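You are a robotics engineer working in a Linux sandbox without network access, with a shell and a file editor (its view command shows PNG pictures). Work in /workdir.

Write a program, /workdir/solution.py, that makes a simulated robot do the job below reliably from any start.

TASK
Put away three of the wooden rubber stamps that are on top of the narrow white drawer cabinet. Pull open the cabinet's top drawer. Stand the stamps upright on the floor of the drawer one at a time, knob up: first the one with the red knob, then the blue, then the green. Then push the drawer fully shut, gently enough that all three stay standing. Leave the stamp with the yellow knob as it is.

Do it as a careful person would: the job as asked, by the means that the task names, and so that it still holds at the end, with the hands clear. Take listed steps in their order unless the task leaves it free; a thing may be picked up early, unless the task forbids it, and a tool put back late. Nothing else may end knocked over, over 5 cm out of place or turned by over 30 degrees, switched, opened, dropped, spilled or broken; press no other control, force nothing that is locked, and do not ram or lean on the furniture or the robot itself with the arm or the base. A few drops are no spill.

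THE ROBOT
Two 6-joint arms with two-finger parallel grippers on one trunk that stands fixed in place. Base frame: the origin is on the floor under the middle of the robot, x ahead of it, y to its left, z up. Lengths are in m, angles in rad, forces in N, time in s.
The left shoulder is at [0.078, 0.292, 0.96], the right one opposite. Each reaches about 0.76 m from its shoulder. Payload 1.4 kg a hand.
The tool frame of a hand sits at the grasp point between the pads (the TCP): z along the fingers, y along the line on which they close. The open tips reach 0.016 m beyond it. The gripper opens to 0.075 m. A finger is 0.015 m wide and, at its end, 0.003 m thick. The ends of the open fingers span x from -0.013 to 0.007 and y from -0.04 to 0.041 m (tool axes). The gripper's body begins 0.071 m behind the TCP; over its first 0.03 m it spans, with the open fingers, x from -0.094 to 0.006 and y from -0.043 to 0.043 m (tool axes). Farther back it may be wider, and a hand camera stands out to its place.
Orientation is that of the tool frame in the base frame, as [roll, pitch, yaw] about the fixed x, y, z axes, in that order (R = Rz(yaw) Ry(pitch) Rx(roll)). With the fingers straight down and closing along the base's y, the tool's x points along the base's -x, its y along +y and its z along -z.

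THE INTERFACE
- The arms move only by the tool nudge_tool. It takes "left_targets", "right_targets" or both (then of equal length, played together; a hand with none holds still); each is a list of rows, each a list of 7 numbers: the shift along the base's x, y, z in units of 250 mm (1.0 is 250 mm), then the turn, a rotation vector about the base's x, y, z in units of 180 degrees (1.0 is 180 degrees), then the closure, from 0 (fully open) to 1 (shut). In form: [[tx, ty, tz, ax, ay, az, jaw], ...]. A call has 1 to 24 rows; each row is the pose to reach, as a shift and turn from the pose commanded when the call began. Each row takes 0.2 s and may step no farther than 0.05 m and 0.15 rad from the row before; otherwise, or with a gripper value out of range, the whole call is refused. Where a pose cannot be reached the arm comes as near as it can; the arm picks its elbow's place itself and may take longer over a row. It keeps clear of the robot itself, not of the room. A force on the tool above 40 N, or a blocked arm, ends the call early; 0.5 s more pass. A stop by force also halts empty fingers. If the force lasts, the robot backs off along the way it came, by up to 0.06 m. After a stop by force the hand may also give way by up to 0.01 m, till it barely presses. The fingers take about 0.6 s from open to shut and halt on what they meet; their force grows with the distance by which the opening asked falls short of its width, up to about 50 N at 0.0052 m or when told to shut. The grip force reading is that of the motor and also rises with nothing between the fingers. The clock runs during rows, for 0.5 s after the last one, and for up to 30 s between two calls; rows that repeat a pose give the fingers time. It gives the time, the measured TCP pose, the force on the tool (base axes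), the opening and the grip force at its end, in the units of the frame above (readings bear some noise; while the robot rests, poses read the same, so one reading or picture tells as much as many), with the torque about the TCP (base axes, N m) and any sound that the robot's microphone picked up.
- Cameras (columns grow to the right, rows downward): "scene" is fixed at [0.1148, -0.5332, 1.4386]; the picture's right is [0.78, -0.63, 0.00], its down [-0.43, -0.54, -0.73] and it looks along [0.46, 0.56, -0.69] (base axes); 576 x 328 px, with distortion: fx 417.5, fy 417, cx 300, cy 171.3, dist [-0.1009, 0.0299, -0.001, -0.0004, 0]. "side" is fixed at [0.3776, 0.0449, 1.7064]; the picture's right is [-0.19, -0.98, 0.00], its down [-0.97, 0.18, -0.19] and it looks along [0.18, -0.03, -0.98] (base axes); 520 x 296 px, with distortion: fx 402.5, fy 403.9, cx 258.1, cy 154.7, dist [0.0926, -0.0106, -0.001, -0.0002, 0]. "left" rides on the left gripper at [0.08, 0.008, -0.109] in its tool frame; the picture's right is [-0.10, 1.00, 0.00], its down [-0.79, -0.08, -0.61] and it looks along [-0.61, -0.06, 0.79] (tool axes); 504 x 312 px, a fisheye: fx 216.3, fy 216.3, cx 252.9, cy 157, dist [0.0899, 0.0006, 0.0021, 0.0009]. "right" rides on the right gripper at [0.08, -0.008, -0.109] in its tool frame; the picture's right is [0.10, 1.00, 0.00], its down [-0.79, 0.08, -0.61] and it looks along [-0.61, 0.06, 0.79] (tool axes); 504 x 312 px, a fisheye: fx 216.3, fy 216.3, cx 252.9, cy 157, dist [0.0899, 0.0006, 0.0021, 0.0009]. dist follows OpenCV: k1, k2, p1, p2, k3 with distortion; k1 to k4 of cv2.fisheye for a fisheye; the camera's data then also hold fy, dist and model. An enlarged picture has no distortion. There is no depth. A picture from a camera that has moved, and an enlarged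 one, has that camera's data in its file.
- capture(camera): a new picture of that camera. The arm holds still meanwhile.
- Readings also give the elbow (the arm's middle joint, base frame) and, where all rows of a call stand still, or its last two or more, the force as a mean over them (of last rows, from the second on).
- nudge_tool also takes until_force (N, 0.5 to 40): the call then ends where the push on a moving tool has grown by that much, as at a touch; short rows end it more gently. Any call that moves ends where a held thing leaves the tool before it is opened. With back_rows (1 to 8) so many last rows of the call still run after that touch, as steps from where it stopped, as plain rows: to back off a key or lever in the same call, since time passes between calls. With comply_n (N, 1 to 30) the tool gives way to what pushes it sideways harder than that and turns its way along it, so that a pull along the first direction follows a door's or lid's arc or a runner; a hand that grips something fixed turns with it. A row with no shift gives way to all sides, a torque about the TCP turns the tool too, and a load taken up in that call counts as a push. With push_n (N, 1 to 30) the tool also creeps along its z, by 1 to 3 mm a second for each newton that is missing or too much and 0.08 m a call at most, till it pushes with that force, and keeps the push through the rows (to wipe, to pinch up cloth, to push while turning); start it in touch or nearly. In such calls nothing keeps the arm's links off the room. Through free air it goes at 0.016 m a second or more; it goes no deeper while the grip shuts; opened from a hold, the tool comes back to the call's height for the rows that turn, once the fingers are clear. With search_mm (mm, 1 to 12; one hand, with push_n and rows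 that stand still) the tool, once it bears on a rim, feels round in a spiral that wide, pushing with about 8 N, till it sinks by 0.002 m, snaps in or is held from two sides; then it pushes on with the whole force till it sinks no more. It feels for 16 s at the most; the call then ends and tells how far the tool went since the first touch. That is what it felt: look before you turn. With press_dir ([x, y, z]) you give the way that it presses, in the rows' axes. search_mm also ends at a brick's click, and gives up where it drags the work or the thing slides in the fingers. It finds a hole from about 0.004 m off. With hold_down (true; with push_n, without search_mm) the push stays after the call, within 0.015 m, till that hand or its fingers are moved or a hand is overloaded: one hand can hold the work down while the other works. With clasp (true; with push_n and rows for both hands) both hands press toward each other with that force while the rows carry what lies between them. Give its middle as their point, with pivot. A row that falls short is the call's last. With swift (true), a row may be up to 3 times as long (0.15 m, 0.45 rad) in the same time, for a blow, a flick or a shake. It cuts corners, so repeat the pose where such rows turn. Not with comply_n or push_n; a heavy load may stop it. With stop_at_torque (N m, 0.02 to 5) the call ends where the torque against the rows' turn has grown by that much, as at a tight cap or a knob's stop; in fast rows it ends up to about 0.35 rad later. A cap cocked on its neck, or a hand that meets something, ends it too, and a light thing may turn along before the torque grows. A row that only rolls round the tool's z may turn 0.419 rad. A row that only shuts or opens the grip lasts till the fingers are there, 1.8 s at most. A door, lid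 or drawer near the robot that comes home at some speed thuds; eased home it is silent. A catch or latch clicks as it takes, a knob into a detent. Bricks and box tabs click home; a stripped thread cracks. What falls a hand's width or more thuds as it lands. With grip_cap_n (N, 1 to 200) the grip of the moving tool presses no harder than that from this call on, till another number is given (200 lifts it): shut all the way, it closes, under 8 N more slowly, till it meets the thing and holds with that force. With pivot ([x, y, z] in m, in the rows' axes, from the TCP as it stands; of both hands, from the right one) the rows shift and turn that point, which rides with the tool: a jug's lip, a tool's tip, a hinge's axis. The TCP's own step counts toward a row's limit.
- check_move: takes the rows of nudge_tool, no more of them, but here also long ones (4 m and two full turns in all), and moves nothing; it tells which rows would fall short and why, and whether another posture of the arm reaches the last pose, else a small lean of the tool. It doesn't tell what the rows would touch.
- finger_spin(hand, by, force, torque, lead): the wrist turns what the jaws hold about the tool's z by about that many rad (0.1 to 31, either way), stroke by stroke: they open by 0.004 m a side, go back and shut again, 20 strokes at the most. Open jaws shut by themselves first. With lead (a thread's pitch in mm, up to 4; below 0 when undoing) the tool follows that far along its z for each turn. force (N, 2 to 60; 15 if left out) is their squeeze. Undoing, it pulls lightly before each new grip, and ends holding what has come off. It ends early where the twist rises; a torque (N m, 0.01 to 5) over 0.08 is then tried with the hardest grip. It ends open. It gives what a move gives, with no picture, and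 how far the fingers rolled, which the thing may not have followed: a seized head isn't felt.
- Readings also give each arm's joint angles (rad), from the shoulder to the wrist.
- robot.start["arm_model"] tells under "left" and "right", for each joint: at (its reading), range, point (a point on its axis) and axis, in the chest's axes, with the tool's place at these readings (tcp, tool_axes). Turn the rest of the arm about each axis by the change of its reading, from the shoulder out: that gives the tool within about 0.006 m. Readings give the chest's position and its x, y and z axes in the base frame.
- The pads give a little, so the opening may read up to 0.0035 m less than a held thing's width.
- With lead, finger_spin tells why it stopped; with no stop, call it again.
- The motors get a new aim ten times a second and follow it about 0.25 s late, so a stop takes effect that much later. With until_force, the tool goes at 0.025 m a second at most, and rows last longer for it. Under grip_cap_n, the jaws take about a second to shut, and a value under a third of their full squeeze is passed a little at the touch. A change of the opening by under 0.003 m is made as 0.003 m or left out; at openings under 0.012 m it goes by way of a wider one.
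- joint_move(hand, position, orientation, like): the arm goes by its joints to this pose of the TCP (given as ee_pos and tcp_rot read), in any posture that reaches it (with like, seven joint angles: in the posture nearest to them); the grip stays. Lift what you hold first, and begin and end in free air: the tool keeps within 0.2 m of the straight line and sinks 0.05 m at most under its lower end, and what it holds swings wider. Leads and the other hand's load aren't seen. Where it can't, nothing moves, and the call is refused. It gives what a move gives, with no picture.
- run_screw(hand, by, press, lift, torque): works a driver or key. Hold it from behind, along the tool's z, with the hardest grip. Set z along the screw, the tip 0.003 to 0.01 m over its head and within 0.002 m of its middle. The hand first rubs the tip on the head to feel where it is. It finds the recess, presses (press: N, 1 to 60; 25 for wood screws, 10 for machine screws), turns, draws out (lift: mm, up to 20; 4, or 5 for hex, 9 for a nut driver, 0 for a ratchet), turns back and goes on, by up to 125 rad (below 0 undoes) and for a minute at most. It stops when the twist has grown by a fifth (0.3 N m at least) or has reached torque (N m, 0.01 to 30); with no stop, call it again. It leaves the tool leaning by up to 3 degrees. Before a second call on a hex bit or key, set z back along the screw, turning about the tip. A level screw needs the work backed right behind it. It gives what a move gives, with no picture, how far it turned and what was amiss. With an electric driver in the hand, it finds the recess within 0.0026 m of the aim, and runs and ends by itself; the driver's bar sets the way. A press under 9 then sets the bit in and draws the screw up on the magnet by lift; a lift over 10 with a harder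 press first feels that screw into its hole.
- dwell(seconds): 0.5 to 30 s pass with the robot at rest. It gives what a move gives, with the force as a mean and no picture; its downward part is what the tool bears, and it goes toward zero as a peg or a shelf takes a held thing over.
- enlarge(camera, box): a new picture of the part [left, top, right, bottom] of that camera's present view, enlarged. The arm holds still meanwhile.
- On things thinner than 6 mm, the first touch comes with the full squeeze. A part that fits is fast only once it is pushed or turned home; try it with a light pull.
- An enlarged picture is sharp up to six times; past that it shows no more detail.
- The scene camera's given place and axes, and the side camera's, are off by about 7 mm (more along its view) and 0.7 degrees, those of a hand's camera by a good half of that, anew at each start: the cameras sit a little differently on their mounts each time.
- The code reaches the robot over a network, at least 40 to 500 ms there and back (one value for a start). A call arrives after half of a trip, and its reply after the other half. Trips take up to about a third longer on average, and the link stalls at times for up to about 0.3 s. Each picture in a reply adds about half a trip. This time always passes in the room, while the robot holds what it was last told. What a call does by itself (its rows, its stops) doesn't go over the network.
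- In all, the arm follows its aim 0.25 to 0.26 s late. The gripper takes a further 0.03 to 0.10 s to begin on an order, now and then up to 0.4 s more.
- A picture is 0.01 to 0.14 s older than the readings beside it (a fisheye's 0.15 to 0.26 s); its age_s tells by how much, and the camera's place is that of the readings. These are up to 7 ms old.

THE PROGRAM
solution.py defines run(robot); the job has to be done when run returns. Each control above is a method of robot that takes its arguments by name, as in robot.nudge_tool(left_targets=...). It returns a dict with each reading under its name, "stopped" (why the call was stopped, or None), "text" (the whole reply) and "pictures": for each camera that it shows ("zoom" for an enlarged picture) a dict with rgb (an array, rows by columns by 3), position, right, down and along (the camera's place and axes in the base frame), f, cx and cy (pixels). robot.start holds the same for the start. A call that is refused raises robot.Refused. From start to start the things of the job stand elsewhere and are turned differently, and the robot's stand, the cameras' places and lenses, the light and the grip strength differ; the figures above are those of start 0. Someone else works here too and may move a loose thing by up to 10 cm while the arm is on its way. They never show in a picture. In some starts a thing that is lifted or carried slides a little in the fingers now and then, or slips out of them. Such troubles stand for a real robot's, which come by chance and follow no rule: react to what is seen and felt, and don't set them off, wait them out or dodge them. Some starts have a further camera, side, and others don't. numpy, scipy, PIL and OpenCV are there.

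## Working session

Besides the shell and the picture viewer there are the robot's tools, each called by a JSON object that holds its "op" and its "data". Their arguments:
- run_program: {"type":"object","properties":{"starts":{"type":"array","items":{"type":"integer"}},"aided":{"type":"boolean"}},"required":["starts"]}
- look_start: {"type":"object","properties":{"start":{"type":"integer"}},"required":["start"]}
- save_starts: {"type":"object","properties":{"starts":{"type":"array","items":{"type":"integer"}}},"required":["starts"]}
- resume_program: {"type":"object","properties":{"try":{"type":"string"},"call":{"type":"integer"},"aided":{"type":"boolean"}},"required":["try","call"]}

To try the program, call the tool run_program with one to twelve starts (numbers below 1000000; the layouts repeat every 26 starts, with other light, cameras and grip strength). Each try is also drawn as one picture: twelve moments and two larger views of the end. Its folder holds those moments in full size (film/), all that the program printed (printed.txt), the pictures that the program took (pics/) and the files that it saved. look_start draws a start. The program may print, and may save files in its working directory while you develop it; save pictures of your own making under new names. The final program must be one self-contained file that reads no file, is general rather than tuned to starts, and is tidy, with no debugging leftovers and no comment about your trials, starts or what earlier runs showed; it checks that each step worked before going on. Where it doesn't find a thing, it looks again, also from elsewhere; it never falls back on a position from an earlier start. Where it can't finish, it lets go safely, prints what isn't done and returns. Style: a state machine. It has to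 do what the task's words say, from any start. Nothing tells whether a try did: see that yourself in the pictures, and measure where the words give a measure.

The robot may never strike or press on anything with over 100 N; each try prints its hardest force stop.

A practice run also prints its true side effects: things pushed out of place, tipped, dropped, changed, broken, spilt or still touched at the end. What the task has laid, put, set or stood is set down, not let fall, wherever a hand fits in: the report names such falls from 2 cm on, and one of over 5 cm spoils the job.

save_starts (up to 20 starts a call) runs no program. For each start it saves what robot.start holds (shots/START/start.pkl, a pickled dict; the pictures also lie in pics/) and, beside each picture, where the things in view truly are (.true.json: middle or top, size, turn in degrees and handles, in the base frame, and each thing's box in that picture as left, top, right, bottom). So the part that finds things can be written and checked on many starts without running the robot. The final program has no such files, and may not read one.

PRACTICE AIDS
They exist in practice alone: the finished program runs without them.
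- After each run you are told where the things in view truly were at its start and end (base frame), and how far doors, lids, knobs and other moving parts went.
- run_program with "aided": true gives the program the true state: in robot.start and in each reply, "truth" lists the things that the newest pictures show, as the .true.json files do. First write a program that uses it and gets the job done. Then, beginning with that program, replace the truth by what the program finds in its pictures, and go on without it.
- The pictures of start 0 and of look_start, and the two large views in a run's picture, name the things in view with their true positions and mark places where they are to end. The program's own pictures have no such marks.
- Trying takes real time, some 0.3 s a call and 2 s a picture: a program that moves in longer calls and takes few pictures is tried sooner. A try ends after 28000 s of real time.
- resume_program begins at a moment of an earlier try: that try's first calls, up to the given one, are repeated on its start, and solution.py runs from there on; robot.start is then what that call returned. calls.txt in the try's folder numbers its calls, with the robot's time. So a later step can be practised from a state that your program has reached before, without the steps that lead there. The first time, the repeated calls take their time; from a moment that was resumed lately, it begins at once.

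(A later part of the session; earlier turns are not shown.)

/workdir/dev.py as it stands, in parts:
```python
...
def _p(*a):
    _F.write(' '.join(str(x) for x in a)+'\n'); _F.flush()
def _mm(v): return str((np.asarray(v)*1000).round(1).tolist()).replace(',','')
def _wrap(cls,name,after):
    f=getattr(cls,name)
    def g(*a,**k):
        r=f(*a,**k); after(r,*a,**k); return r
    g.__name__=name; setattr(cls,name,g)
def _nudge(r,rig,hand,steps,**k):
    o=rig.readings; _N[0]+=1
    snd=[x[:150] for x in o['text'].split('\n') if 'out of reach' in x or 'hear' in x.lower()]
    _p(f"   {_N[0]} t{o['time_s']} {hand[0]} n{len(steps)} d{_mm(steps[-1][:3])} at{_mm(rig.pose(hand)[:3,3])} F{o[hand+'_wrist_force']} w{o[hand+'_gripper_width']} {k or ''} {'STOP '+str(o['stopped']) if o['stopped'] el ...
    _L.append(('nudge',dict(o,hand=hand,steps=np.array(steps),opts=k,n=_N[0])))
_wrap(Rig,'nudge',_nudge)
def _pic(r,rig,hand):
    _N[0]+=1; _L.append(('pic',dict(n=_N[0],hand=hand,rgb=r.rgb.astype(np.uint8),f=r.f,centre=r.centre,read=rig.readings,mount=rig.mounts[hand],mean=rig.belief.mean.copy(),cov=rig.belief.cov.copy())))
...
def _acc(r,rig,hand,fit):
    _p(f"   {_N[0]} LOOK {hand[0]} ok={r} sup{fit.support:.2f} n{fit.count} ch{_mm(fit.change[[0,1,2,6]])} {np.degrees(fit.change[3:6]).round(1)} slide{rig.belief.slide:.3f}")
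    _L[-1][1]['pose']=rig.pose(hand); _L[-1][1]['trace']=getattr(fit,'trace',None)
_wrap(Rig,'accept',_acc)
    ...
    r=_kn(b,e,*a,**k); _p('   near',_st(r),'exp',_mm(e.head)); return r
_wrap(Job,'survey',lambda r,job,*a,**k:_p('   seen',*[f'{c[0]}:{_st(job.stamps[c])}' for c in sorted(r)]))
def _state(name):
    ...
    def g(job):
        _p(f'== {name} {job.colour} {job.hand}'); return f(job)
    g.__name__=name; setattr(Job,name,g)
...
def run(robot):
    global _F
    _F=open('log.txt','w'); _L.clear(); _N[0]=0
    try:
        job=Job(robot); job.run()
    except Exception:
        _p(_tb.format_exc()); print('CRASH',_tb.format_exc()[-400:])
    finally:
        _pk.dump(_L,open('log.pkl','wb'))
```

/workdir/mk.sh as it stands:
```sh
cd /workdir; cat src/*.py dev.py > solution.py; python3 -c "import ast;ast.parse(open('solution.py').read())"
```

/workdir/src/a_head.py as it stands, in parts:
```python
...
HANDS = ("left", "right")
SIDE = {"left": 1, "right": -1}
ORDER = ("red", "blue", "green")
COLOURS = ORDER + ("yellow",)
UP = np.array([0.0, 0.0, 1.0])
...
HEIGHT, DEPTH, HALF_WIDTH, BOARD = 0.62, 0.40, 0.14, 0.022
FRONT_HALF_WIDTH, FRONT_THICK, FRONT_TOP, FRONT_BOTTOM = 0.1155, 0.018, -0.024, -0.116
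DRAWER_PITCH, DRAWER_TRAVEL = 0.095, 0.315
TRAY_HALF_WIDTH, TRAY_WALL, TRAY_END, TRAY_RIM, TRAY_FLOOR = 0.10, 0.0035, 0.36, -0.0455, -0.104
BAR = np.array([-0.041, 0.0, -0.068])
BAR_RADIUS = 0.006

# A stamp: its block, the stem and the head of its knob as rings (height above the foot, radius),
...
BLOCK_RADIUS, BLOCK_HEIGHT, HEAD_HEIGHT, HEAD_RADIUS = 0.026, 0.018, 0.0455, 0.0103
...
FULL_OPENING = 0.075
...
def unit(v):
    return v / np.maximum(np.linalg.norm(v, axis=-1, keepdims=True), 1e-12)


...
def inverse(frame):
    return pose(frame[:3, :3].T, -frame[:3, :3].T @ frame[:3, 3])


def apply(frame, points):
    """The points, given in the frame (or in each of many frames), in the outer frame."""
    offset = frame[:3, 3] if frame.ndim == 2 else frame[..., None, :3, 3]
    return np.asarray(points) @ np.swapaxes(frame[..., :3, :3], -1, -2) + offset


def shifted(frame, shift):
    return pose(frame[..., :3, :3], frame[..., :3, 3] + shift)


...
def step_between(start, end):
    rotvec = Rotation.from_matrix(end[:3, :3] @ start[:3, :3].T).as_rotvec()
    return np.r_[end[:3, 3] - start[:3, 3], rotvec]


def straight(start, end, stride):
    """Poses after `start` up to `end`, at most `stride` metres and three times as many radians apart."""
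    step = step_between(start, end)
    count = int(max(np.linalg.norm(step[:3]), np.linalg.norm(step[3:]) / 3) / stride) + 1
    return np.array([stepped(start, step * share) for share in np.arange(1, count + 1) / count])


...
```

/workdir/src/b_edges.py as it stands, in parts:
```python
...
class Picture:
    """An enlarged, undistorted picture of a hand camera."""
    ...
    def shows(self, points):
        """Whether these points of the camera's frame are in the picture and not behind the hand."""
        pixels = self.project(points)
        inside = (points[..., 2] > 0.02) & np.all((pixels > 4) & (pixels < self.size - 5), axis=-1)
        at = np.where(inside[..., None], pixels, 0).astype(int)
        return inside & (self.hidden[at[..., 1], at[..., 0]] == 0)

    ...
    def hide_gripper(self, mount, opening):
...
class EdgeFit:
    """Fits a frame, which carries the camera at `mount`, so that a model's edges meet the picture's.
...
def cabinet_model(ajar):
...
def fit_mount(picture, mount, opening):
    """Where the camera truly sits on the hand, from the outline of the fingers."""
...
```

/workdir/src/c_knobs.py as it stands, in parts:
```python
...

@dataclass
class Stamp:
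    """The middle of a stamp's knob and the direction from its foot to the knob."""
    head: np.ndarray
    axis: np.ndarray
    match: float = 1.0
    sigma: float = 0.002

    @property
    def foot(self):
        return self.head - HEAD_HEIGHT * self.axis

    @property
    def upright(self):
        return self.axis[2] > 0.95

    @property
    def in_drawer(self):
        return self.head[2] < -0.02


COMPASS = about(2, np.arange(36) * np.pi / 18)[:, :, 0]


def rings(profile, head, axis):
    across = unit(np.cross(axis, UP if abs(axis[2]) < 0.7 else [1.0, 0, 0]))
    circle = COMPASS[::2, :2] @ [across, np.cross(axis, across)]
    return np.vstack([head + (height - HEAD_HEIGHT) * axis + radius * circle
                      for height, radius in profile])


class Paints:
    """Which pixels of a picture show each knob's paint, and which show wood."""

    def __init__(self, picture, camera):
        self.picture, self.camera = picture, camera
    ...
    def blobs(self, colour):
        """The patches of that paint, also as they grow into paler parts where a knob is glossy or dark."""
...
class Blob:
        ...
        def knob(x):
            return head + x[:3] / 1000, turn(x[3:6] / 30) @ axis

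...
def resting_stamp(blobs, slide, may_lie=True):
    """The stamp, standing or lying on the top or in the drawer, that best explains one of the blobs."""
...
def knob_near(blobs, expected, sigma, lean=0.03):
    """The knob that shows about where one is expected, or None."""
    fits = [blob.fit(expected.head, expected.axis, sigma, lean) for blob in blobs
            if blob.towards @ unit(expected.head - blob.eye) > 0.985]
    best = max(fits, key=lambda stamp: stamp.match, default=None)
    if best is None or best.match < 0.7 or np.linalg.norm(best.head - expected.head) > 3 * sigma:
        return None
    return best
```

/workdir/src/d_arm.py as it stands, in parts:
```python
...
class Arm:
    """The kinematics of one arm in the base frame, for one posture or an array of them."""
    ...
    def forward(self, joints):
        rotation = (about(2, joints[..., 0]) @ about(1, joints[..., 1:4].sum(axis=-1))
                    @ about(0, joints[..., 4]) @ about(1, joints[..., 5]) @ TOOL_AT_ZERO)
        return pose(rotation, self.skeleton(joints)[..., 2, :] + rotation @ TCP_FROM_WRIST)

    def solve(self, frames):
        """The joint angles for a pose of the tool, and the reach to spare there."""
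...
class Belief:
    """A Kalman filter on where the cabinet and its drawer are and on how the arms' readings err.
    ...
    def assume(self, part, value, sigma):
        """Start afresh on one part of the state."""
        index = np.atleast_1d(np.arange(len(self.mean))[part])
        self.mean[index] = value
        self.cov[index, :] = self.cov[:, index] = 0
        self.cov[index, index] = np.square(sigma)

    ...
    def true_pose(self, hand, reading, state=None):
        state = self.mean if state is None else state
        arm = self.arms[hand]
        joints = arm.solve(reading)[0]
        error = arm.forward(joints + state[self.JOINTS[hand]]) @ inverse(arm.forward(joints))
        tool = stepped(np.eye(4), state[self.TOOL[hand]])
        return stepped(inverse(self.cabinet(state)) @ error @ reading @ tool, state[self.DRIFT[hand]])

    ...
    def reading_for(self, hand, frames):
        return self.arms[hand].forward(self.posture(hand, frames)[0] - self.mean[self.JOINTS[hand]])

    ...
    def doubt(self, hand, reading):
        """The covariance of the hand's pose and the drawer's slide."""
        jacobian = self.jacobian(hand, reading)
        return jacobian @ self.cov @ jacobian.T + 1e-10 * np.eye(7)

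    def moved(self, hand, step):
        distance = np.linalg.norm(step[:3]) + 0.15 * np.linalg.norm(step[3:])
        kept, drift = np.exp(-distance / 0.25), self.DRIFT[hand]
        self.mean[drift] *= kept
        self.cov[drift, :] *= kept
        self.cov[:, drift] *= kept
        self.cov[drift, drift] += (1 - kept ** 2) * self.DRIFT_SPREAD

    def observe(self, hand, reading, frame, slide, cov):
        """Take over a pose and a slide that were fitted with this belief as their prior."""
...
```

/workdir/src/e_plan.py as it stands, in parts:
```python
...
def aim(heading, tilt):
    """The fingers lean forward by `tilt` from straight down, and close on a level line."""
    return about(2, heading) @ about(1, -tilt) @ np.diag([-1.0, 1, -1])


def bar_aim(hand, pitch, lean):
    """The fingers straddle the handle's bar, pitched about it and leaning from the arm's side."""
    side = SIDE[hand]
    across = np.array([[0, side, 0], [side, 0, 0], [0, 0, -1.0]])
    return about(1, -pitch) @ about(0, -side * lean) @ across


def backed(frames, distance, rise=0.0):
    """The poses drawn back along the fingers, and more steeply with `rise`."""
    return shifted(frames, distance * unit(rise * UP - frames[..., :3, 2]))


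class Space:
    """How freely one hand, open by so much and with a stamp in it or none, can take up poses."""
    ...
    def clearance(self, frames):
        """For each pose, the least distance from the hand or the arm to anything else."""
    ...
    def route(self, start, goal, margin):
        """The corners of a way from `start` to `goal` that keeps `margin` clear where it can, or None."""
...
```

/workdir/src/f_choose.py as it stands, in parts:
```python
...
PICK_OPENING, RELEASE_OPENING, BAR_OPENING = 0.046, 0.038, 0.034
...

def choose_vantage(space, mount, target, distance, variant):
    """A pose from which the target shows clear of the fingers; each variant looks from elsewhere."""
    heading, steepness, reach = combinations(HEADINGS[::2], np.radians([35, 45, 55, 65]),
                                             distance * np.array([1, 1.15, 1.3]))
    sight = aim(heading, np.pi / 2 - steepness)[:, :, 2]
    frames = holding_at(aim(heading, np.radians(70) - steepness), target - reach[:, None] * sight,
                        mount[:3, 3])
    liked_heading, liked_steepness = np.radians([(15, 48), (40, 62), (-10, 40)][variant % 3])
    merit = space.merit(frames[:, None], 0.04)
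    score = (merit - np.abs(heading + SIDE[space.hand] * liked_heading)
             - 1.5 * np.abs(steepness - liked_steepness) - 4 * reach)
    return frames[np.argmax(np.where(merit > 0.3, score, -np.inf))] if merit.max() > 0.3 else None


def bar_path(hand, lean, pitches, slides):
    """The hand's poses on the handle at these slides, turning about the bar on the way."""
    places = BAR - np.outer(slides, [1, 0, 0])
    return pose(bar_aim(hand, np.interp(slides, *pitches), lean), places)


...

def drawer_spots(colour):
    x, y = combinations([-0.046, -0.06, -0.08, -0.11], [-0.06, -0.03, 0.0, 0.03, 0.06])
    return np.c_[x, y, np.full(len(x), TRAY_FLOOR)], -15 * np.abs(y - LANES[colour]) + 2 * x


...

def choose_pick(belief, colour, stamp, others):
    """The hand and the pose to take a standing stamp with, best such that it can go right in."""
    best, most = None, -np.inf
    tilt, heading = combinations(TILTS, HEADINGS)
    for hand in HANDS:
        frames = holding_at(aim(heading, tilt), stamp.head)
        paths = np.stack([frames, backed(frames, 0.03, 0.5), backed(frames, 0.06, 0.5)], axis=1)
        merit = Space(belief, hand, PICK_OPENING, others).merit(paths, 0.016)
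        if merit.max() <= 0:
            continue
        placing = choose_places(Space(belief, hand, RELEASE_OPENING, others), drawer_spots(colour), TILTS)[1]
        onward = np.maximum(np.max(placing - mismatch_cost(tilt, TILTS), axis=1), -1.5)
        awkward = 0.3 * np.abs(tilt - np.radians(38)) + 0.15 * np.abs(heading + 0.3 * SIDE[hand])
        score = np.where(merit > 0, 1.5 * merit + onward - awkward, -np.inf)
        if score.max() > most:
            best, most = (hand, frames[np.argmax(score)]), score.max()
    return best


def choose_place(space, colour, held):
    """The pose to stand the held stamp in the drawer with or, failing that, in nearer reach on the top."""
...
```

View /workdir/v/s.png

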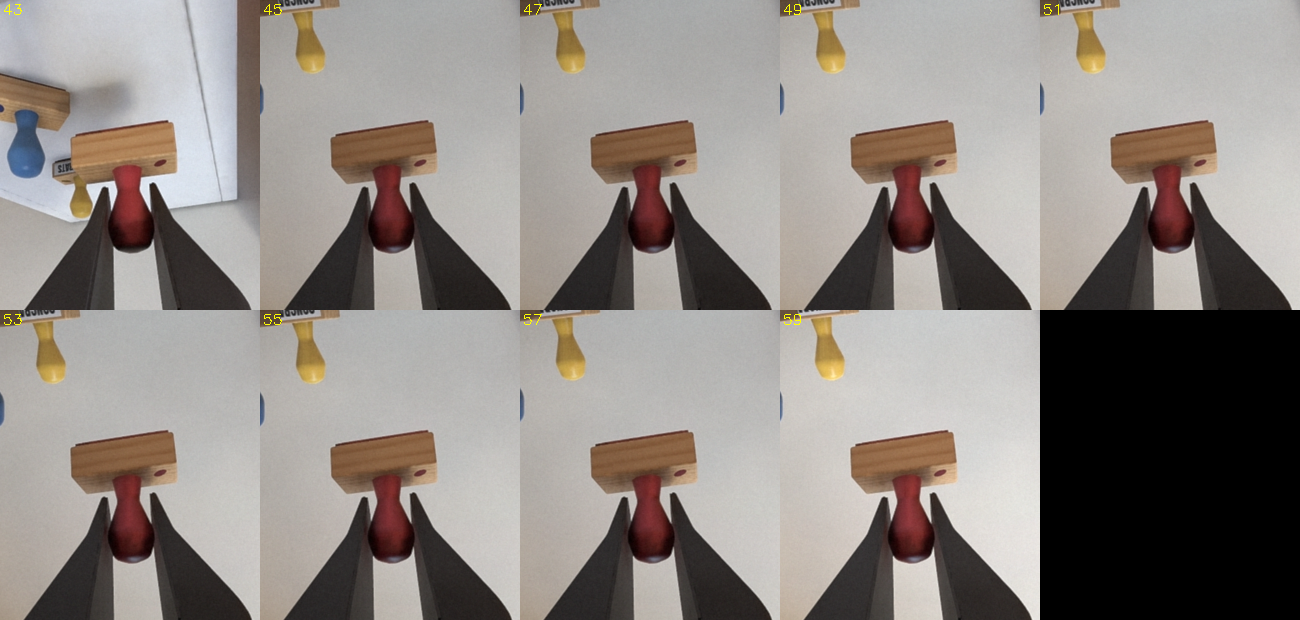

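```bash
cd /workdir; mkdir -p old1; cp src/* old1/; cat > src/g_rig.py <<'E'


# ---------------------------------------------------------------- driving the robot

VIEW_BOX = [120, 0, 386, 266]
ROWS_PER_CALL, LONGEST_ROW = 24, 0.046
ROW_UNITS = np.array([0.25] * 3 + [np.pi] * 3)
# How far friction lets each joint lag behind its command, to either side.
BACKLASH = np.radians([0.15, 0.8, 0.35, 0.3, 0.3, 0.25])


class Rig:
    """The robot's hands and their cameras, addressed by true poses in the cabinet's frame."""

    def __init__(self, robot):
        self.robot, self.readings = robot, robot.start
        self.arms = {hand: Arm(robot.start["arm_model"][hand], robot.start["chest position"])
                     for hand in HANDS}
        self.belief = Belief(self.arms, {hand: self.reading(hand) for hand in HANDS})
        self.lag = {hand: np.zeros(6) for hand in HANDS}
        self.closure = dict.fromkeys(HANDS, 0.0)
        self.mounts, self.mount_support = {}, dict.fromkeys(HANDS, 0.0)
        for hand in HANDS:
            data = robot.start["pictures"][hand]
            axes = Rotation.from_matrix(np.transpose([data["right"], data["down"], data["along"]]))
            self.mounts[hand] = inverse(self.reading(hand)) @ pose(axes.as_matrix(), data["position"])
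        self.given_mounts = dict(self.mounts)
        self.cabinet_seen = False

    def reading(self, hand):
        rotation = Rotation.from_euler("xyz", self.readings[hand + "_tcp_rot"])
        return pose(rotation.as_matrix(), self.readings[hand + "_ee_pos"])

    def joints(self, hand):
        return self.arms[hand].solve(self.reading(hand))[0]

    def commanded(self, hand):
        return self.arms[hand].forward(self.joints(hand) + self.lag[hand])

    def pose(self, hand):
        return self.belief.true_pose(hand, self.reading(hand))

    def opening(self, hand):
        return self.readings[hand + "_gripper_width"]

    def heard(self, sound):
        return sound in str(self.readings.get("heard"))

    def nudge(self, hand, aims, loaded=False, **options):
        """Command these poses in one call; False if it was stopped or fell short.

        A `loaded` hand has hold of the drawer, so that it may lag by more than the backlash.
        """
        before, start = self.reading(hand), self.commanded(hand)
        rows = [[*np.round(step_between(start, frame) / ROW_UNITS, 6).tolist(), self.closure[hand]]
                for frame in aims]
        self.readings = self.robot.nudge_tool(**{hand + "_targets": rows}, **options)
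        self.belief.moved(hand, step_between(before, self.reading(hand)))
        done = not self.readings["stopped"] and "out of reach" not in self.readings["text"]
        lag = self.arms[hand].solve(aims[-1])[0] - self.joints(hand) if done else np.zeros(6)
        self.lag[hand] = lag if loaded else np.clip(lag, -BACKLASH, BACKLASH)
        return done

    def send(self, hand, aims, **options):
        legs = zip([self.commanded(hand), *aims], aims)
        rows = np.vstack([straight(first, last, LONGEST_ROW) for first, last in legs])
        return all(self.nudge(hand, part, **options)
                   for part in np.array_split(rows, -(-len(rows) // ROWS_PER_CALL)))

    def follow(self, hand, readings, **options):
        """Pass through these poses of the base frame, leading each joint by its backlash."""
        joints = np.vstack([self.joints(hand), self.arms[hand].solve(readings)[0]])
        lead = np.clip(self.lag[hand], -BACKLASH, BACKLASH)
        load, aims = self.lag[hand] - lead, []
        for before, after in zip(joints, joints[1:]):
            lead = np.clip(lead + 6 * (after - before), -BACKLASH, BACKLASH)
            aims.append(after + lead + load)
        return self.send(hand, self.arms[hand].forward(np.array(aims)), **options)

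    def play(self, hand, frames, **options):
        return self.follow(hand, self.belief.reading_for(hand, frames), **options)

    def move(self, hand, goal, stride, within=None):
        """Go straight to a pose, by `stride` in each row; with `within`, try again until that near."""
        for _ in range(3):
            if not self.play(hand, straight(self.pose(hand), goal, stride)):
                return False
            miss = step_between(self.pose(hand), goal)
            if within is None or np.linalg.norm(miss * [1, 1, 1, 0.05, 0.05, 0.05]) < within:
                break
        return True

    def relax(self, hand):
        """Take back whatever pull or push the hand exerts."""
        self.send(hand, straight(self.commanded(hand), self.reading(hand), 0.01))

    def set_opening(self, hand, opening, **options):
        closure = float(1 - opening / FULL_OPENING)
        if closure != self.closure[hand] or options:
            self.closure[hand] = closure
            self.nudge(hand, [self.commanded(hand)] * 2, **options)

    def grip(self, hand, force):
        self.set_opening(hand, 0.0, grip_cap_n=force)

    def picture(self, hand):
        """A new picture, with the camera's mount gauged on the fingers while it is still unsure."""
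        picture = Picture(self.robot.enlarge(camera=hand, box=VIEW_BOX)["pictures"]["zoom"])
        if self.mount_support[hand] < 0.85 and self.closure[hand] == 0:
            fit = fit_mount(picture, self.given_mounts[hand], self.opening(hand))
            if fit.support > max(self.mount_support[hand], 0.5):
                self.mounts[hand], self.mount_support[hand] = fit.state()[0], fit.support
        picture.hide_gripper(self.mounts[hand], self.opening(hand))
        return picture

    def fit_cabinet(self, hand, picture, ajar):
        return EdgeFit(picture, self.mounts[hand], self.pose(hand), self.belief.slide,
                       self.belief.doubt(hand, self.reading(hand)), cabinet_model(ajar), 0.0005).run()

    def accept(self, hand, fit):
        surprise = fit.change @ np.linalg.solve(fit.prior, fit.change)
        self.cabinet_seen = fit.count >= 25 and fit.support > 0.42 and surprise < 40
        if self.cabinet_seen:
            self.belief.observe(hand, self.reading(hand), *fit.state(), fit.cov)
        return self.cabinet_seen

    def look(self, hand):
        """Take a picture, correct the hand's pose by it, and give the paints that it shows."""
        picture = self.picture(hand)
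        self.accept(hand, self.fit_cabinet(hand, picture, ajar=self.belief.slide > 0.002))
        return Paints(picture, self.pose(hand) @ self.mounts[hand])

    def search_cabinet(self, hand):
        """Try places for the cabinet all over the floor ahead, and keep the one that fits the picture."""
        picture = self.picture(hand)

        def attempt(place):
            self.belief.assume(Belief.PLACE, [*place, HEIGHT, 0], [0.02, 0.02, 0.002, 0.05])
            return self.fit_cabinet(hand, picture, ajar=False)

        def worth(fit):
            return fit.support * min(fit.count / 200, 1)

        place = max(product(np.arange(0.5, 0.71, 0.05), np.arange(-0.12, 0.19, 0.05)),
                    key=lambda guess: worth(attempt(guess)))
        fit = attempt(place)
        return worth(fit) > 0.62 and self.accept(hand, fit)
E
cat > src/h_job.py <<'E'


# ---------------------------------------------------------------- the job

# Poses of the base frame, high over the furniture: a place, a heading and a tilt in degrees.
LOOKOUTS = [("right", (0.42, -0.05, 0.90), 10, 20), ("left", (0.42, 0.05, 0.90), -10, 20),
            ("right", (0.38, -0.15, 0.96), 0, 20), ("left", (0.40, 0.12, 0.97), 0, 25)]
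PARKING = {"left": ((0.33, 0.33, 0.95), 0, 10), "right": ((0.33, -0.33, 0.95), 0, 10)}
TOP_FRONT, TOP_BACK = np.array([0.06, 0.0, 0.03]), np.array([0.18, 0.0, 0.03])
DRAWER_BACK, DRAWER_FRONT = np.array([-0.07, 0.0, -0.075]), np.array([-0.16, 0.0, -0.075])
KNOB_FORCE, CATCH_FORCE, HAUL_FORCE = 18, 50, 14
LIFT, HOVER = 0.017, 0.013
CATCH_REACH, SHUT_GAP = 0.03, 0.005


class Stuck(Exception):
    """The job cannot go on."""


class Job:
    """A state machine: each state is a method that acts, checks the outcome and returns the next state."""

    def __init__(self, robot):
        self.rig = Rig(robot)
        self.belief = self.rig.belief
        self.hand, self.parked = None, set()
        self.stamps, self.stowed = {}, []
        self.unseen = set(ORDER)
        self.haul = None
        self.bar_offset = np.zeros(3)
        self.held = None
        self.goal = None
        self.visits = Counter()

    @property
    def colour(self):
        """The stamp whose turn it is, or None."""
        return next((colour for colour in ORDER if colour not in self.stowed), None)

    @property
    def others(self):
        return [stamp for colour, stamp in self.stamps.items() if colour != self.colour]

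    def run(self):
        state = self.find_cabinet
        try:
            while state is not None:
                self.visits[state.__name__, self.colour] += 1
                if self.visits[state.__name__, self.colour] > 12:
                    raise Stuck(f"the step '{state.__name__.replace('_', ' ')}' keeps failing")
                state = state()
        except (Stuck, self.rig.robot.Refused) as reason:
            self.give_up(reason)

    # Moves and looks that the states share.

    def space(self, opening=None):
        opening = self.rig.opening(self.hand) if opening is None else opening
        stamps = list(self.stamps.values()) if self.held is None else self.others
        return Space(self.belief, self.hand, opening, stamps, self.held)

    def travel(self, goal, margin=0.03, stride=0.033):
        corners = self.space().route(self.rig.pose(self.hand), goal, margin)
        return corners is not None and all(self.rig.move(self.hand, corner, stride) for corner in corners)

    def hover(self, hand, place, heading, tilt):
        goal = pose(aim(np.radians(heading), np.radians(tilt)), place)
        if not self.rig.follow(hand, straight(self.rig.reading(hand), goal, 0.035)):
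            raise Stuck("the arm met something")

    def park(self, hand):
        if hand == self.hand:
            aloft = pose(aim(-0.3 * SIDE[hand], 0.4), [-0.14, 0.06 * SIDE[hand], 0.26])
            if self.rig.pose(hand)[2, 3] < 0.2 and not any(self.travel(aloft) for _ in range(3)):
                raise Stuck("there is no free way for the hand")
            self.hand = None
        if hand not in self.parked:
            self.hover(hand, *PARKING[hand])
            self.parked.add(hand)

    def use(self, hand):
        self.park(HANDS[1 - HANDS.index(hand)])
        self.parked.discard(hand)
        self.hand = hand

    def note_stamps(self, paints):
        """Bring the stamps' places up to date from a picture, and give the colours that showed well."""
        seen = set()
        for colour in COLOURS if self.rig.cabinet_seen else ():
            stamp = resting_stamp(paints.blobs(colour), self.belief.slide, may_lie=colour in ORDER)
            if stamp is None or stamp.sigma > 0.006:
                continue
            if stamp.match > 0.8 or colour not in ORDER or stamp.same_as(self.stamps.get(colour)):
                self.stamps[colour] = stamp
                seen.add(colour)
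        self.unseen -= seen
        self.stowed = [colour for colour in self.stowed if self.stamps[colour].put_away]
        return seen

    def survey(self, target, variant=0):
        """Look at a place from above, and give the colours of the stamps that showed."""
        vantage = choose_vantage(self.space(FULL_OPENING), self.rig.mounts[self.hand], target, variant)
        if vantage is None or not self.travel(vantage):
            return set()
        self.rig.set_opening(self.hand, FULL_OPENING)
        return self.note_stamps(self.rig.look(self.hand))

    def search(self, colour):
        """Look for a stamp where it was last, then all over the top and the drawer."""
        last = [self.stamps[colour].middle] if colour in self.stamps else []
        for variant in range(3):
            for place in last + [TOP_FRONT, DRAWER_BACK, TOP_BACK, DRAWER_FRONT]:
                if colour in self.survey(place, variant):
                    return self.stamps[colour]
        raise Stuck(f"the {colour} stamp was not found")

    def haul_to(self, slide, stride, **options):
        """Move the held handle towards that slide, and note how far the drawer came."""
        count = int(abs(slide - self.belief.slide) / stride) + 1
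        frames = self.haul.poses(np.linspace(self.belief.slide, slide, count + 1)[1:])
        done = self.rig.play(self.hand, shifted(frames, self.bar_offset), loaded=True, **options)
        self.belief.assume(Belief.SLIDE, BAR[0] + self.bar_offset[0] - self.rig.pose(self.hand)[0, 3], 0.01)
        return done and self.holds_bar()

    def holds_bar(self):
        return 0.006 < self.rig.opening(self.hand) < 0.017

    def holds_knob(self):
        return 0.013 < self.rig.opening(self.hand) < 0.025

    # The states that find the things and work the drawer.

    def find_cabinet(self):
        for hand in HANDS:
            self.rig.picture(hand)
        for hand, *view in LOOKOUTS:
            self.use(hand)
            self.hover(hand, *view)
            if self.rig.search_cabinet(hand):
                return self.find_stamps
            self.hand = None
        raise Stuck("the cabinet was not found")

    def find_stamps(self):
        for variant in range(3):
            self.survey(TOP_FRONT, variant)
            if not self.unseen:
                break
        self.haul = choose_haul(self.belief, list(self.stamps.values()))
        if self.haul is None:
            raise Stuck("the drawer's handle is out of reach")
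        return self.take_handle

    def take_handle(self):
        rig, hand = self.rig, self.haul.hand

        def on_bar():
            return self.haul.poses(self.belief.slide)

        self.use(hand)
        rig.set_opening(hand, BAR_OPENING)
        if not self.travel(backed(on_bar(), 0.07, 1)):
            return self.take_handle
        rig.look(hand)
        if rig.move(hand, backed(on_bar(), 0.03, 1), 0.015, within=0.004):
            rig.look(hand)
            if rig.move(hand, on_bar(), 0.008, within=0.004):
                rig.grip(hand, HAUL_FORCE if self.belief.slide > CATCH_REACH else CATCH_FORCE)
                if self.holds_bar():
                    self.bar_offset = (rig.pose(hand) - on_bar())[:3, 3] * [1, 0, 0]
                    return self.pull_drawer if self.colour else self.push_drawer
        return self.release_handle

    def pull_drawer(self):
        """Pull harder and harder until the catch lets go, then draw the drawer out in a light grip."""
        for _ in range(12):
            if self.belief.slide > CATCH_REACH or not self.haul_to(self.belief.slide + 0.012, 0.005):
                break
        if self.belief.slide > CATCH_REACH and self.holds_bar():
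            if self.haul_to(self.haul.width - 0.025, 0.014, grip_cap_n=HAUL_FORCE):
                self.haul_to(self.haul.width, 0.008)
        return self.release_handle

    def push_drawer(self):
        """Ease the drawer in, and press it home in a firm grip that keeps the catch from snapping."""
        if self.belief.slide < CATCH_REACH + 0.01 or self.haul_to(CATCH_REACH + 0.005, 0.01):
            blocked_steps, patience = 0, 1 + self.visits["push_drawer", None] * 2
            for _ in range(16):
                before = self.belief.slide
                if not self.haul_to(before - 0.008, 0.002, grip_cap_n=CATCH_FORCE):
                    break
                blocked_steps = blocked_steps + 1 if before - self.belief.slide < 0.003 else 0
                if blocked_steps == patience or self.rig.heard("click"):
                    break
        return self.release_handle

    def release_handle(self):
        rig, hand = self.rig, self.hand
        rig.relax(hand)
        rig.set_opening(hand, BAR_OPENING)
        rig.move(hand, backed(rig.pose(hand), 0.06, 1), 0.015)
        return self.gauge_drawer

    def gauge_drawer(self):
        """See how far out the drawer truly is."""
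        self.belief.assume(Belief.SLIDE, max(self.belief.slide, SHUT_GAP), 0.012)
        self.rig.look(self.hand)
        for variant in range(3):
            if not self.rig.cabinet_seen:
                self.belief.assume(Belief.SLIDE, self.belief.slide, 0.03)
                self.survey(BAR - [self.belief.slide - 0.06, 0, 0], variant)
        if not self.rig.cabinet_seen:
            raise Stuck("the drawer cannot be made out")
        if self.belief.slide < SHUT_GAP:
            self.belief.assume(Belief.SLIDE, 0.0, 1e-4)
        if self.colour is None:
            return self.finish if self.belief.slide == 0 else self.take_handle
        return self.locate if self.belief.slide > self.haul.width - 0.025 else self.take_handle

    # The states that put one stamp away.

    def locate(self):
        colour = self.colour
        last = self.stamps.get(colour)
        if last is not None and not last.put_away:
            choice = choose_pick(self.belief, colour, last, self.others, self.hand)
            self.use(choice[0] if choice else self.hand)
        stamp = self.search(colour)
        if self.colour != colour:
            return self.locate
        if not stamp.put_away:
            return self.approach
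        self.stowed.append(colour)
        return self.locate if self.colour else self.check_stamps

    def approach(self):
        rig, colour = self.rig, self.colour
        stamp = self.stamps[colour]
        choice = choose_pick(self.belief, colour, stamp, self.others, self.hand)
        if choice is None:
            raise Stuck(f"the {colour} stamp cannot be reached")
        hand, grasp = choice
        if hand != self.hand:
            return self.locate
        rig.set_opening(hand, PICK_OPENING)
        if not self.travel(backed(grasp, 0.06, 0.5), margin=0.025):
            return self.locate
        before, paints = dict(self.stamps), rig.look(hand)
        self.note_stamps(paints)
        undisturbed = all(self.stamps[other].same_as(before[other]) for other in before)
        if not undisturbed or knob_near(paints.blobs(colour), stamp, 0.003) is None:
            return self.locate
        if rig.move(hand, backed(grasp, 0.025, 0.5), 0.012, within=0.005) and rig.move(hand, grasp, 0.008):
            seen = knob_near(rig.look(hand).blobs(colour), stamp, 0.003)
            if seen is not None:
                self.stamps[colour] = replace(stamp, head=seen.head)
                self.goal = shifted(grasp, seen.head - stamp.head)
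                return self.grasp
        rig.move(hand, backed(grasp, 0.06, 0.5), 0.015)
        return self.locate

    def grasp(self):
        rig, hand, stamp = self.rig, self.hand, self.stamps[self.colour]
        for _ in range(3):
            miss = apply(inverse(rig.pose(hand)), stamp.head) - apply(inverse(self.goal), stamp.head)
            if abs(miss[1]) < 0.002 and np.linalg.norm(miss) < 0.004:
                break
            rig.move(hand, self.goal, 0.008)
        rig.grip(hand, KNOB_FORCE)
        if not self.holds_knob():
            return self.back_off
        here = rig.pose(hand)
        self.held = Stamp(apply(inverse(here), stamp.head) * [1, 0, 1], stamp.axis @ here[:3, :3])
        rig.move(hand, shifted(here, LIFT * UP), 0.008, within=0.006)
        return self.carry if self.holds_knob() else self.back_off

    def carry(self):
        space = Space(self.belief, self.hand, RELEASE_OPENING, self.others)
        self.goal = choose_place(space, self.colour, self.held)
        if self.goal is None:
            raise Stuck(f"there is no place for the {self.colour} stamp")
        arrived = self.travel(shifted(self.goal, 2 * HOVER * UP), margin=0.013, stride=0.016)
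        if not self.holds_knob():
            return self.back_off
        return self.set_down if arrived else self.carry

    def set_down(self):
        rig, hand = self.rig, self.hand
        rig.look(hand)
        if self.holds_knob() and rig.move(hand, shifted(self.goal, HOVER * UP), 0.006, within=0.004):
            rig.move(hand, shifted(self.goal, -0.003 * UP), 0.003)
            if rig.pose(hand)[2, 3] > self.goal[2, 3]:
                rig.move(hand, shifted(rig.pose(hand), -0.004 * UP), 0.002)
        return self.back_off

    def back_off(self):
        """Open the fingers and draw them clear of the knob."""
        rig, hand = self.rig, self.hand
        if self.held is not None:
            self.stamps[self.colour] = standing_under(apply(rig.pose(hand), self.held.head))
        self.held, self.unseen = None, set(ORDER)
        rig.set_opening(hand, RELEASE_OPENING)
        rig.move(hand, shifted(rig.pose(hand), 0.035 * UP), 0.01)
        return self.locate

    def check_stamps(self):
        """Before the drawer is shut, see each stamp stand in it once more."""
        for colour in ORDER:
            if colour in self.unseen:
                self.search(colour)
        return self.locate if self.colour else self.take_handle

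    # The ends.

    def finish(self):
        for hand in sorted(HANDS, key=lambda hand: hand != self.hand):
            self.park(hand)
        print("The red, blue and green stamps stand in the top drawer, and it is shut.")

    def give_up(self, reason):
        print(f"Stopped: {reason}.")


def run(robot):
    Job(robot).run()
E
python3 - <<'E'
p='/workdir/src/c_knobs.py'; s=open(p).read()
old=s[s.index("    @property\n    def upright"):s.index("COMPASS =")]
new='''    @property
    def middle(self):
        return self.head - 0.015 * self.axis

    @property
    def upright(self):
        return self.axis[2] > 0.95

    @property
    def put_away(self):
        return self.upright and self.head[2] < -0.02

    def same_as(self, other):
        return (other is not None and np.linalg.norm(self.head - other.head) < 0.013
                and self.axis @ other.axis > 0.9)


def standing_under(point):
    """A stamp that stands beneath this point: on the top or, before its edge, in the drawer."""
    level = 0.0 if point[0] > 0 and point[2] > 0 else TRAY_FLOOR
    return Stamp(np.array([*point[:2], level + HEAD_HEIGHT]), UP)


'''
s=s.replace(old,new)
s=s.replace('''    """The knob that shows about where one is expected, or None."""''','''    """The knob that shows about where one is expected, taken to be as far away as that one; or None."""''')
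s=s.replace('''        return None
    return best
''','''        return None
    eye = blobs[0].eye
    return replace(best, head=eye + unit(best.head - eye) * np.linalg.norm(expected.head - eye))
''')
open(p,'w').write(s)
p='/workdir/src/f_choose.py'; s=open(p).read()
s=s.replace("def choose_vantage(space, mount, target, distance, variant):","def choose_vantage(space, mount, target, variant):")
s=s.replace("""                                             distance * np.array([1, 1.15, 1.3]))""","""                                             [0.27, 0.31, 0.35])""")
old=s[s.index("def bar_path"):s.index("def drawer_spots")]
new='''@dataclass
class Haul:
    """How a hand works the drawer: leaning from its side, and turning about the bar on the way."""
    hand: str
    lean: float
    pitches: list
    width: float

    def poses(self, slides):
        pitches = np.interp(slides, [CATCH_REACH, self.width], self.pitches)
        return pose(bar_aim(self.hand, pitches, self.lean), BAR - np.multiply.outer(slides, [1, 0, 0]))


def choose_haul(belief, stamps):
    """The way to work the drawer that opens it widest while the arm stays at ease, or None."""
    best, most = None, -np.inf
    leans = np.radians([15, 22, 29, 36])
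    for hand, width in product(HANDS, np.arange(0.2, 0.271, 0.01)):
        ends = []
        for slide, pitches in ((0.0, np.arange(25, 56, 5)), (width, np.arange(-12, 36, 3))):
            lean, pitch = np.meshgrid(leans, np.radians(pitches), indexing="ij")
            frames = pose(bar_aim(hand, pitch, lean), BAR - [slide, 0, 0])
            paths = np.stack([frames, backed(frames, 0.03, 1), backed(frames, 0.06, 1)], axis=2)
            merit = Space(belief, hand, BAR_OPENING, stamps, slide=slide).merit(paths, 0.012)
            liked = np.where(merit > 0, merit - 0.3 * np.abs(pitch - np.radians(30)), -np.inf)
            ends.append((liked.max(axis=1), np.radians(pitches)[liked.argmax(axis=1)]))
        score = np.minimum(ends[0][0], 0.7) + np.minimum(ends[1][0], 0.5) + 8 * width - 0.3 * SIDE[hand]
        score -= 0.2 * np.abs(leans - np.radians(27))
        index = np.argmax(score)
        if score[index] > most:
            best, most = Haul(hand, leans[index], [end[1][index] for end in ends], width), score[index]
    return best


'''
s=s.replace(old,new)
s=s.replace("def choose_pick(belief, colour, stamp, others):","def choose_pick(belief, colour, stamp, others, hand_in_use):")
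s=s.replace("score = np.where(merit > 0, 1.5 * merit + onward - awkward, -np.inf)","score = np.where(merit > 0, 1.5 * merit + onward - awkward + 0.2 * (hand == hand_in_use), -np.inf)")
open(p,'w').write(s)
p='/workdir/src/a_head.py'; s=open(p).read()
s=s.replace("BAR_RADIUS = 0.006\n","CATCH_REACH, SHUT_GAP = 0.03, 0.005\n").replace("DRAWER_PITCH, DRAWER_TRAVEL = 0.095, 0.315","DRAWER_PITCH = 0.095"); open(p,'w').write(s)
p='/workdir/src/h_job.py'; s=open(p).read(); s=s.replace("CATCH_REACH, SHUT_GAP = 0.03, 0.005\n",""); open(p,'w').write(s)
p='/workdir/dev.py'; s=open(p).read()
old=s[s.index("def _nudge"):s.index("def _pic(")]
new='''_nudge0=Rig.nudge
def _nudge(rig,hand,aims,**k):
    c=rig.commanded(hand); r=_nudge0(rig,hand,aims,**k); steps=[step_between(c,a) for a in aims]
    o=rig.readings; _N[0]+=1
    snd=[x[:150] for x in o['text'].split('\\n') if 'out of reach' in x or 'hear' in x.lower()]
    k.pop('loaded',0); cl=''
    if _J[0].hand==hand and _J[0].stamps: cl='c%.0f'%(1000*Space(rig.belief,hand,rig.opening(hand),_J[0].others).clearance(rig.pose(hand)))
    _p(f"   {_N[0]} t{o['time_s']} {hand[0]} n{len(steps)} d{_mm(steps[-1][:3])} at{_mm(rig.pose(hand)[:3,3])} F{np.round(o[hand+'_wrist_force']).astype(int)} w{o[hand+'_gripper_width']} {cl} {k or ''} {'STOP '+str(o['stopped']) if o['stopped'] else ''}",*snd)
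    _L.append(('nudge',dict(o,hand=hand,steps=np.array(steps),opts=k,n=_N[0],pose=rig.pose(hand))))
    return r
Rig.nudge=_nudge
_wrap(Rig,'move',lambda r,rig,hand,goal,*a,**k:_p('      miss',_mm(step_between(goal,rig.pose(hand))[:3]),np.degrees(step_between(goal,rig.pose(hand))[3:]).round(1)))
_J=[None]
'''
s=s.replace(old,new)
s=s.replace("_wrap(Job,'survey',","_wrap(Job,'note_stamps',").replace("job=Job(robot); job.run()","job=_J[0]=Job(robot); job.run()")
s=s.replace("""        _p(f'== {name} {job.colour} {job.hand}'); return f(job)""","""        _p(f'== {name} {job.colour} {job.hand}',job.haul if name=='take_handle' else ''); return f(job)""")
s=s.replace("getattr(fit,'trace',None)","getattr(fit,'trace',None); _L[-1][1]['slide']=rig.belief.slide")
open(p,'w').write(s)
E
sh mk.sh
```

```text
(no output)
```

{"op": "run_program", "data": {"starts": [0,18,19,21]}}

```text
start 0: the program ran to its end; ended at 244 s after 119 calls; force stops 0; side effects: none; picture: runs/013_start0/film.png
truly, at the start (base frame, m): top drawer middle [0.765, -0.02, 0.537], slid to 0.0 (shut 0.0, open 0.315); thanks stamp middle [0.733, 0.088, 0.648], turned -155.0 degrees; for you stamp middle [0.681, -0.015, 0.648], turned 4.0 degrees; hello stamp middle [0.701, -0.087, 0.648], turned -146.0 degrees; green-backed scouring sponge middle [0.58, 0.225, 0.756]; wooden gift tag middle [0.46, 0.355, 0.741], turned -85.0 degrees; paint brush middle [0.63, 0.296, 0.745], turned 3.0 degrees; wooden gift tag middle [0.465, 0.45, 0.741], turned -96.0 degrees; wooden plaque middle [0.59, 0.385, 0.743], turned -86.0 degrees; paint pot lid middle [0.72, 0.235, 0.776], turned -90.0 degrees; paint pot middle [0.72, 0.235, 0.76], turned -90.0 degrees
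truly, at the end (base frame, m): top drawer middle [0.765, -0.02, 0.537], slid to 0.0001 (shut 0.0, open 0.315); thanks stamp middle [0.845, 0.033, 0.543], turned -131.0 degrees; for you stamp middle [0.822, -0.024, 0.543], turned 5.0 degrees; hello stamp middle [0.868, -0.071, 0.543], turned -116.0 degrees; wooden gift tag middle [0.46, 0.355, 0.741], turned -85.0 degrees; wooden gift tag middle [0.465, 0.45, 0.741], turned -96.0 degrees; green-backed scouring sponge middle [0.58, 0.225, 0.756]; wooden plaque middle [0.59, 0.385, 0.743], turned -86.0 degrees; paper folding stick middle [0.485, 0.575, 0.743], turned -4.0 degrees; paint brush middle [0.63, 0.296, 0.745], turned 3.0 degrees; eraser middle [0.6, 0.51, 0.745], turned -22.0 degrees; glue stick cap middle [0.605, 0.585, 0.816], turned -90.0 degrees; glue stick middle [0.605, 0.585, 0.778], turned -90.0 degrees; paint pot lid middle [0.72, 0.235, 0.776], turned -90.0 degrees
truly, parts that move: top drawer slides from 0 (shut) to 315 (open) mm: 0 at the start, 0 to 252.9 on the way, 0.1 at the end; second drawer slides from 0 (shut) to 315 (open) mm: 0 at the start, 0 to 0 on the way, 0 at the end; third drawer slides from 0 (shut) to 315 (open) mm: 0 at the start, 0 to 0 on the way, 0 at the end; fourth drawer slides from 0 (shut) to 315 (open) mm: 0 at the start, 0 to 0 on the way, 0 at the end; gold ink pad lid turns from 0 (shut) to 120 (open) degrees: -0 at the start, -0 to -0 on the way, -0 at the end; fifth drawer slides from 0 (shut) to 315 (open) mm: 0 at the start, 0 to 0 on the way, 0 at the end
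The red, blue and green stamps stand in the top drawer, and it is shut.

start 18: the program ran to its end; ended at 216 s after 119 calls; force stops 0; side effects: none; picture: runs/013_start18/film.png
truly, at the start (base frame, m): top drawer middle [0.715, 0.03, 0.537], slid to 0.0 (shut 0.0, open 0.315); thanks stamp middle [0.692, 0.089, 0.648], turned 91.0 degrees; for you stamp middle [0.653, 0.003, 0.648], turned -38.0 degrees; hello stamp middle [0.673, -0.09, 0.648], turned 2.0 degrees; green-backed scouring sponge middle [0.53, 0.275, 0.756]; wooden gift tag middle [0.41, 0.405, 0.741], turned -85.0 degrees; paint brush middle [0.58, 0.346, 0.745], turned 3.0 degrees; paint pot lid middle [0.67, 0.285, 0.776], turned -90.0 degrees; wooden plaque middle [0.54, 0.435, 0.743], turned -86.0 degrees; paint pot middle [0.67, 0.285, 0.76], turned -90.0 degrees; wooden gift tag middle [0.415, 0.5, 0.741], turned -96.0 degrees; rinsing jar middle [0.77, 0.285, 0.782], turned -90.0 degrees; eraser middle [0.55, 0.56, 0.745], turned -22.0 degrees
truly, at the end (base frame, m): top drawer middle [0.715, 0.03, 0.537], slid to 0.0 (shut 0.0, open 0.315); thanks stamp middle [0.819, 0.089, 0.543], turned 127.0 degrees; for you stamp middle [0.781, 0.027, 0.543], turned -38.0 degrees; hello stamp middle [0.82, -0.029, 0.543], turned -36.0 degrees; wooden gift tag middle [0.41, 0.405, 0.741], turned -85.0 degrees; wooden gift tag middle [0.415, 0.5, 0.741], turned -96.0 degrees; green-backed scouring sponge middle [0.53, 0.275, 0.756]; wooden plaque middle [0.54, 0.435, 0.743], turned -86.0 degrees; paint brush middle [0.58, 0.346, 0.745], turned 3.0 degrees; paper folding stick middle [0.435, 0.625, 0.743], turned -4.0 degrees; eraser middle [0.55, 0.56, 0.745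], turned -22.0 degrees; paint pot lid middle [0.67, 0.285, 0.776], turned -90.0 degrees; paint pot middle [0.67, 0.285, 0.76], turned -90.0 degrees; glue stick cap middle [0.555, 0.635, 0.816], turned -90.0 degrees; glue stick middle [0.555, 0.635, 0.778], turned -90.0 degrees
truly, parts that move: top drawer slides from 0 (shut) to 315 (open) mm: 0 at the start, 0 to 264.4 on the way, 0 at the end; second drawer slides from 0 (shut) to 315 (open) mm: 0 at the start, 0 to 0 on the way, 0 at the end; third drawer slides from 0 (shut) to 315 (open) mm: 0 at the start, 0 to 0 on the way, 0 at the end; fourth drawer slides from 0 (shut) to 315 (open) mm: 0 at the start, 0 to 0 on the way, 0 at the end; gold ink pad lid turns from 0 (shut) to 120 (open) degrees: -0 at the start, -0 to -0 on the way, -0 at the end
The red, blue and green stamps stand in the top drawer, and it is shut.

start 19: the program ran to its end; ended at 356 s after 266 calls; force stops 11, the hardest at 40 N; side effects: none; picture: runs/013_start19/film.png
truly, at the start (base frame, m): top drawer middle [0.715, 0.03, 0.537], slid to 0.0 (shut 0.0, open 0.315); thanks stamp middle [0.64, 0.069, 0.648], turned -156.0 degrees; for you stamp middle [0.66, 0.004, 0.648], turned -30.0 degrees; hello stamp middle [0.669, -0.086, 0.648], turned 74.0 degrees; green-backed scouring sponge middle [0.53, 0.275, 0.756]; wooden gift tag middle [0.41, 0.405, 0.741], turned -85.0 degrees; paint brush middle [0.58, 0.346, 0.745], turned 3.0 degrees; wooden plaque middle [0.54, 0.435, 0.743], turned -86.0 degrees; wooden gift tag middle [0.415, 0.5, 0.741], turned -96.0 degrees; paint pot lid middle [0.67, 0.285, 0.776], turned -90.0 degrees; paint pot middle [0.67, 0.285, 0.76], turned -90.0 degrees
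truly, at the end (base frame, m): top drawer middle [0.715, 0.03, 0.537], slid to 0.0 (shut 0.0, open 0.315); thanks stamp middle [0.814, 0.089, 0.543], turned -118.0 degrees; for you stamp middle [0.783, 0.028, 0.543], turned 22.0 degrees; hello stamp middle [0.813, -0.028, 0.543], turned 37.0 degrees; wooden gift tag middle [0.41, 0.405, 0.741], turned -85.0 degrees; wooden gift tag middle [0.415, 0.5, 0.741], turned -96.0 degrees; green-backed scouring sponge middle [0.53, 0.275, 0.756]; wooden plaque middle [0.54, 0.435, 0.743], turned -86.0 degrees; paint brush middle [0.58, 0.346, 0.745], turned 3.0 degrees; paper folding stick middle [0.435, 0.625, 0.743], turned -4.0 degrees; eraser middle [0.55, 0.56, 0.745], turned -22.0 degrees; paint pot lid middle [0.67, 0.285, 0.776], turned -90.0 degrees; paint pot middle [0.67, 0.285, 0.76], turned -90.0 degrees; glue stick cap middle [0.555, 0.635, 0.816], turned -90.0 degrees; glue stick middle [0.555, 0.635, 0.778], turned -90.0 degrees
truly, parts that move: top drawer slides from 0 (shut) to 315 (open) mm: 0 at the start, 0 to 259.7 on the way, 0 at the end; second drawer slides from 0 (shut) to 315 (open) mm: 0 at the start, 0 to 0 on the way, 0 at the end; third drawer slides from 0 (shut) to 315 (open) mm: 0 at the start, 0 to 0 on the way, 0 at the end; fourth drawer slides from 0 (shut) to 315 (open) mm: 0 at the start, 0 to 0 on the way, 0 at the end; gold ink pad lid turns from 0 (shut) to 120 (open) degrees: -0 at the start, -0 to -0 on the way, -0 at the end
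The red, blue and green stamps stand in the top drawer, and it is shut.

start 21: the program ran to its end; ended at 227 s after 123 calls; force stops 1, the hardest at 52 N; side effects: none; picture: runs/013_start21/film.png
truly, at the start (base frame, m): top drawer middle [0.765, 0.03, 0.537], slid to 0.0 (shut 0.0, open 0.315); thanks stamp middle [0.684, 0.102, 0.648], turned -144.0 degrees; for you stamp middle [0.706, 0.043, 0.648], turned -146.0 degrees; hello stamp middle [0.67, -0.05, 0.648], turned -112.0 degrees; green-backed scouring sponge middle [0.58, 0.275, 0.756]; wooden gift tag middle [0.46, 0.405, 0.741], turned -85.0 degrees; paint brush middle [0.63, 0.346, 0.745], turned 3.0 degrees; paint pot lid middle [0.72, 0.285, 0.776], turned -90.0 degrees; wooden plaque middle [0.59, 0.435, 0.743], turned -86.0 degrees; wooden gift tag middle [0.465, 0.5, 0.741], turned -96.0 degrees; paint pot middle [0.72, 0.285, 0.76], turned -90.0 degrees
truly, at the end (base frame, m): top drawer middle [0.765, 0.03, 0.537], slid to 0.0 (shut 0.0, open 0.315); thanks stamp middle [0.851, 0.089, 0.543], turned -106.0 degrees; for you stamp middle [0.862, 0.03, 0.543], turned -131.0 degrees; hello stamp middle [0.849, -0.028, 0.543], turned -142.0 degrees; wooden gift tag middle [0.46, 0.405, 0.741], turned -85.0 degrees; wooden gift tag middle [0.465, 0.5, 0.741], turned -96.0 degrees; green-backed scouring sponge middle [0.58, 0.275, 0.756]; wooden plaque middle [0.59, 0.435, 0.743], turned -86.0 degrees; paint brush middle [0.63, 0.346, 0.745], turned 3.0 degrees; paper folding stick middle [0.485, 0.625, 0.743], turned -4.0 degrees; eraser middle [0.6, 0.56, 0.745], turned -22.0 degrees; paint pot lid middle [0.72, 0.285, 0.776], turned -90.0 degrees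; glue stick cap middle [0.605, 0.635, 0.816], turned -90.0 degrees; paint pot middle [0.72, 0.285, 0.76], turned -90.0 degrees; glue stick middle [0.605, 0.635, 0.778], turned -90.0 degrees
truly, parts that move: top drawer slides from 0 (shut) to 315 (open) mm: 0 at the start, 0 to 263 on the way, 0 at the end; second drawer slides from 0 (shut) to 315 (open) mm: 0 at the start, 0 to 0 on the way, 0 at the end; third drawer slides from 0 (shut) to 315 (open) mm: 0 at the start, 0 to 0 on the way, 0 at the end; fourth drawer slides from 0 (shut) to 315 (open) mm: 0 at the start, 0 to 0 on the way, 0 at the end; gold ink pad lid turns from 0 (shut) to 120 (open) degrees: -0 at the start, -0 to -0 on the way, -0 at the end; fifth drawer slides from 0 (shut) to 315 (open) mm: 0 at the start, 0 to 0 on the way, 0 at the end
The red, blue and green stamps stand in the top drawer, and it is shut.
```

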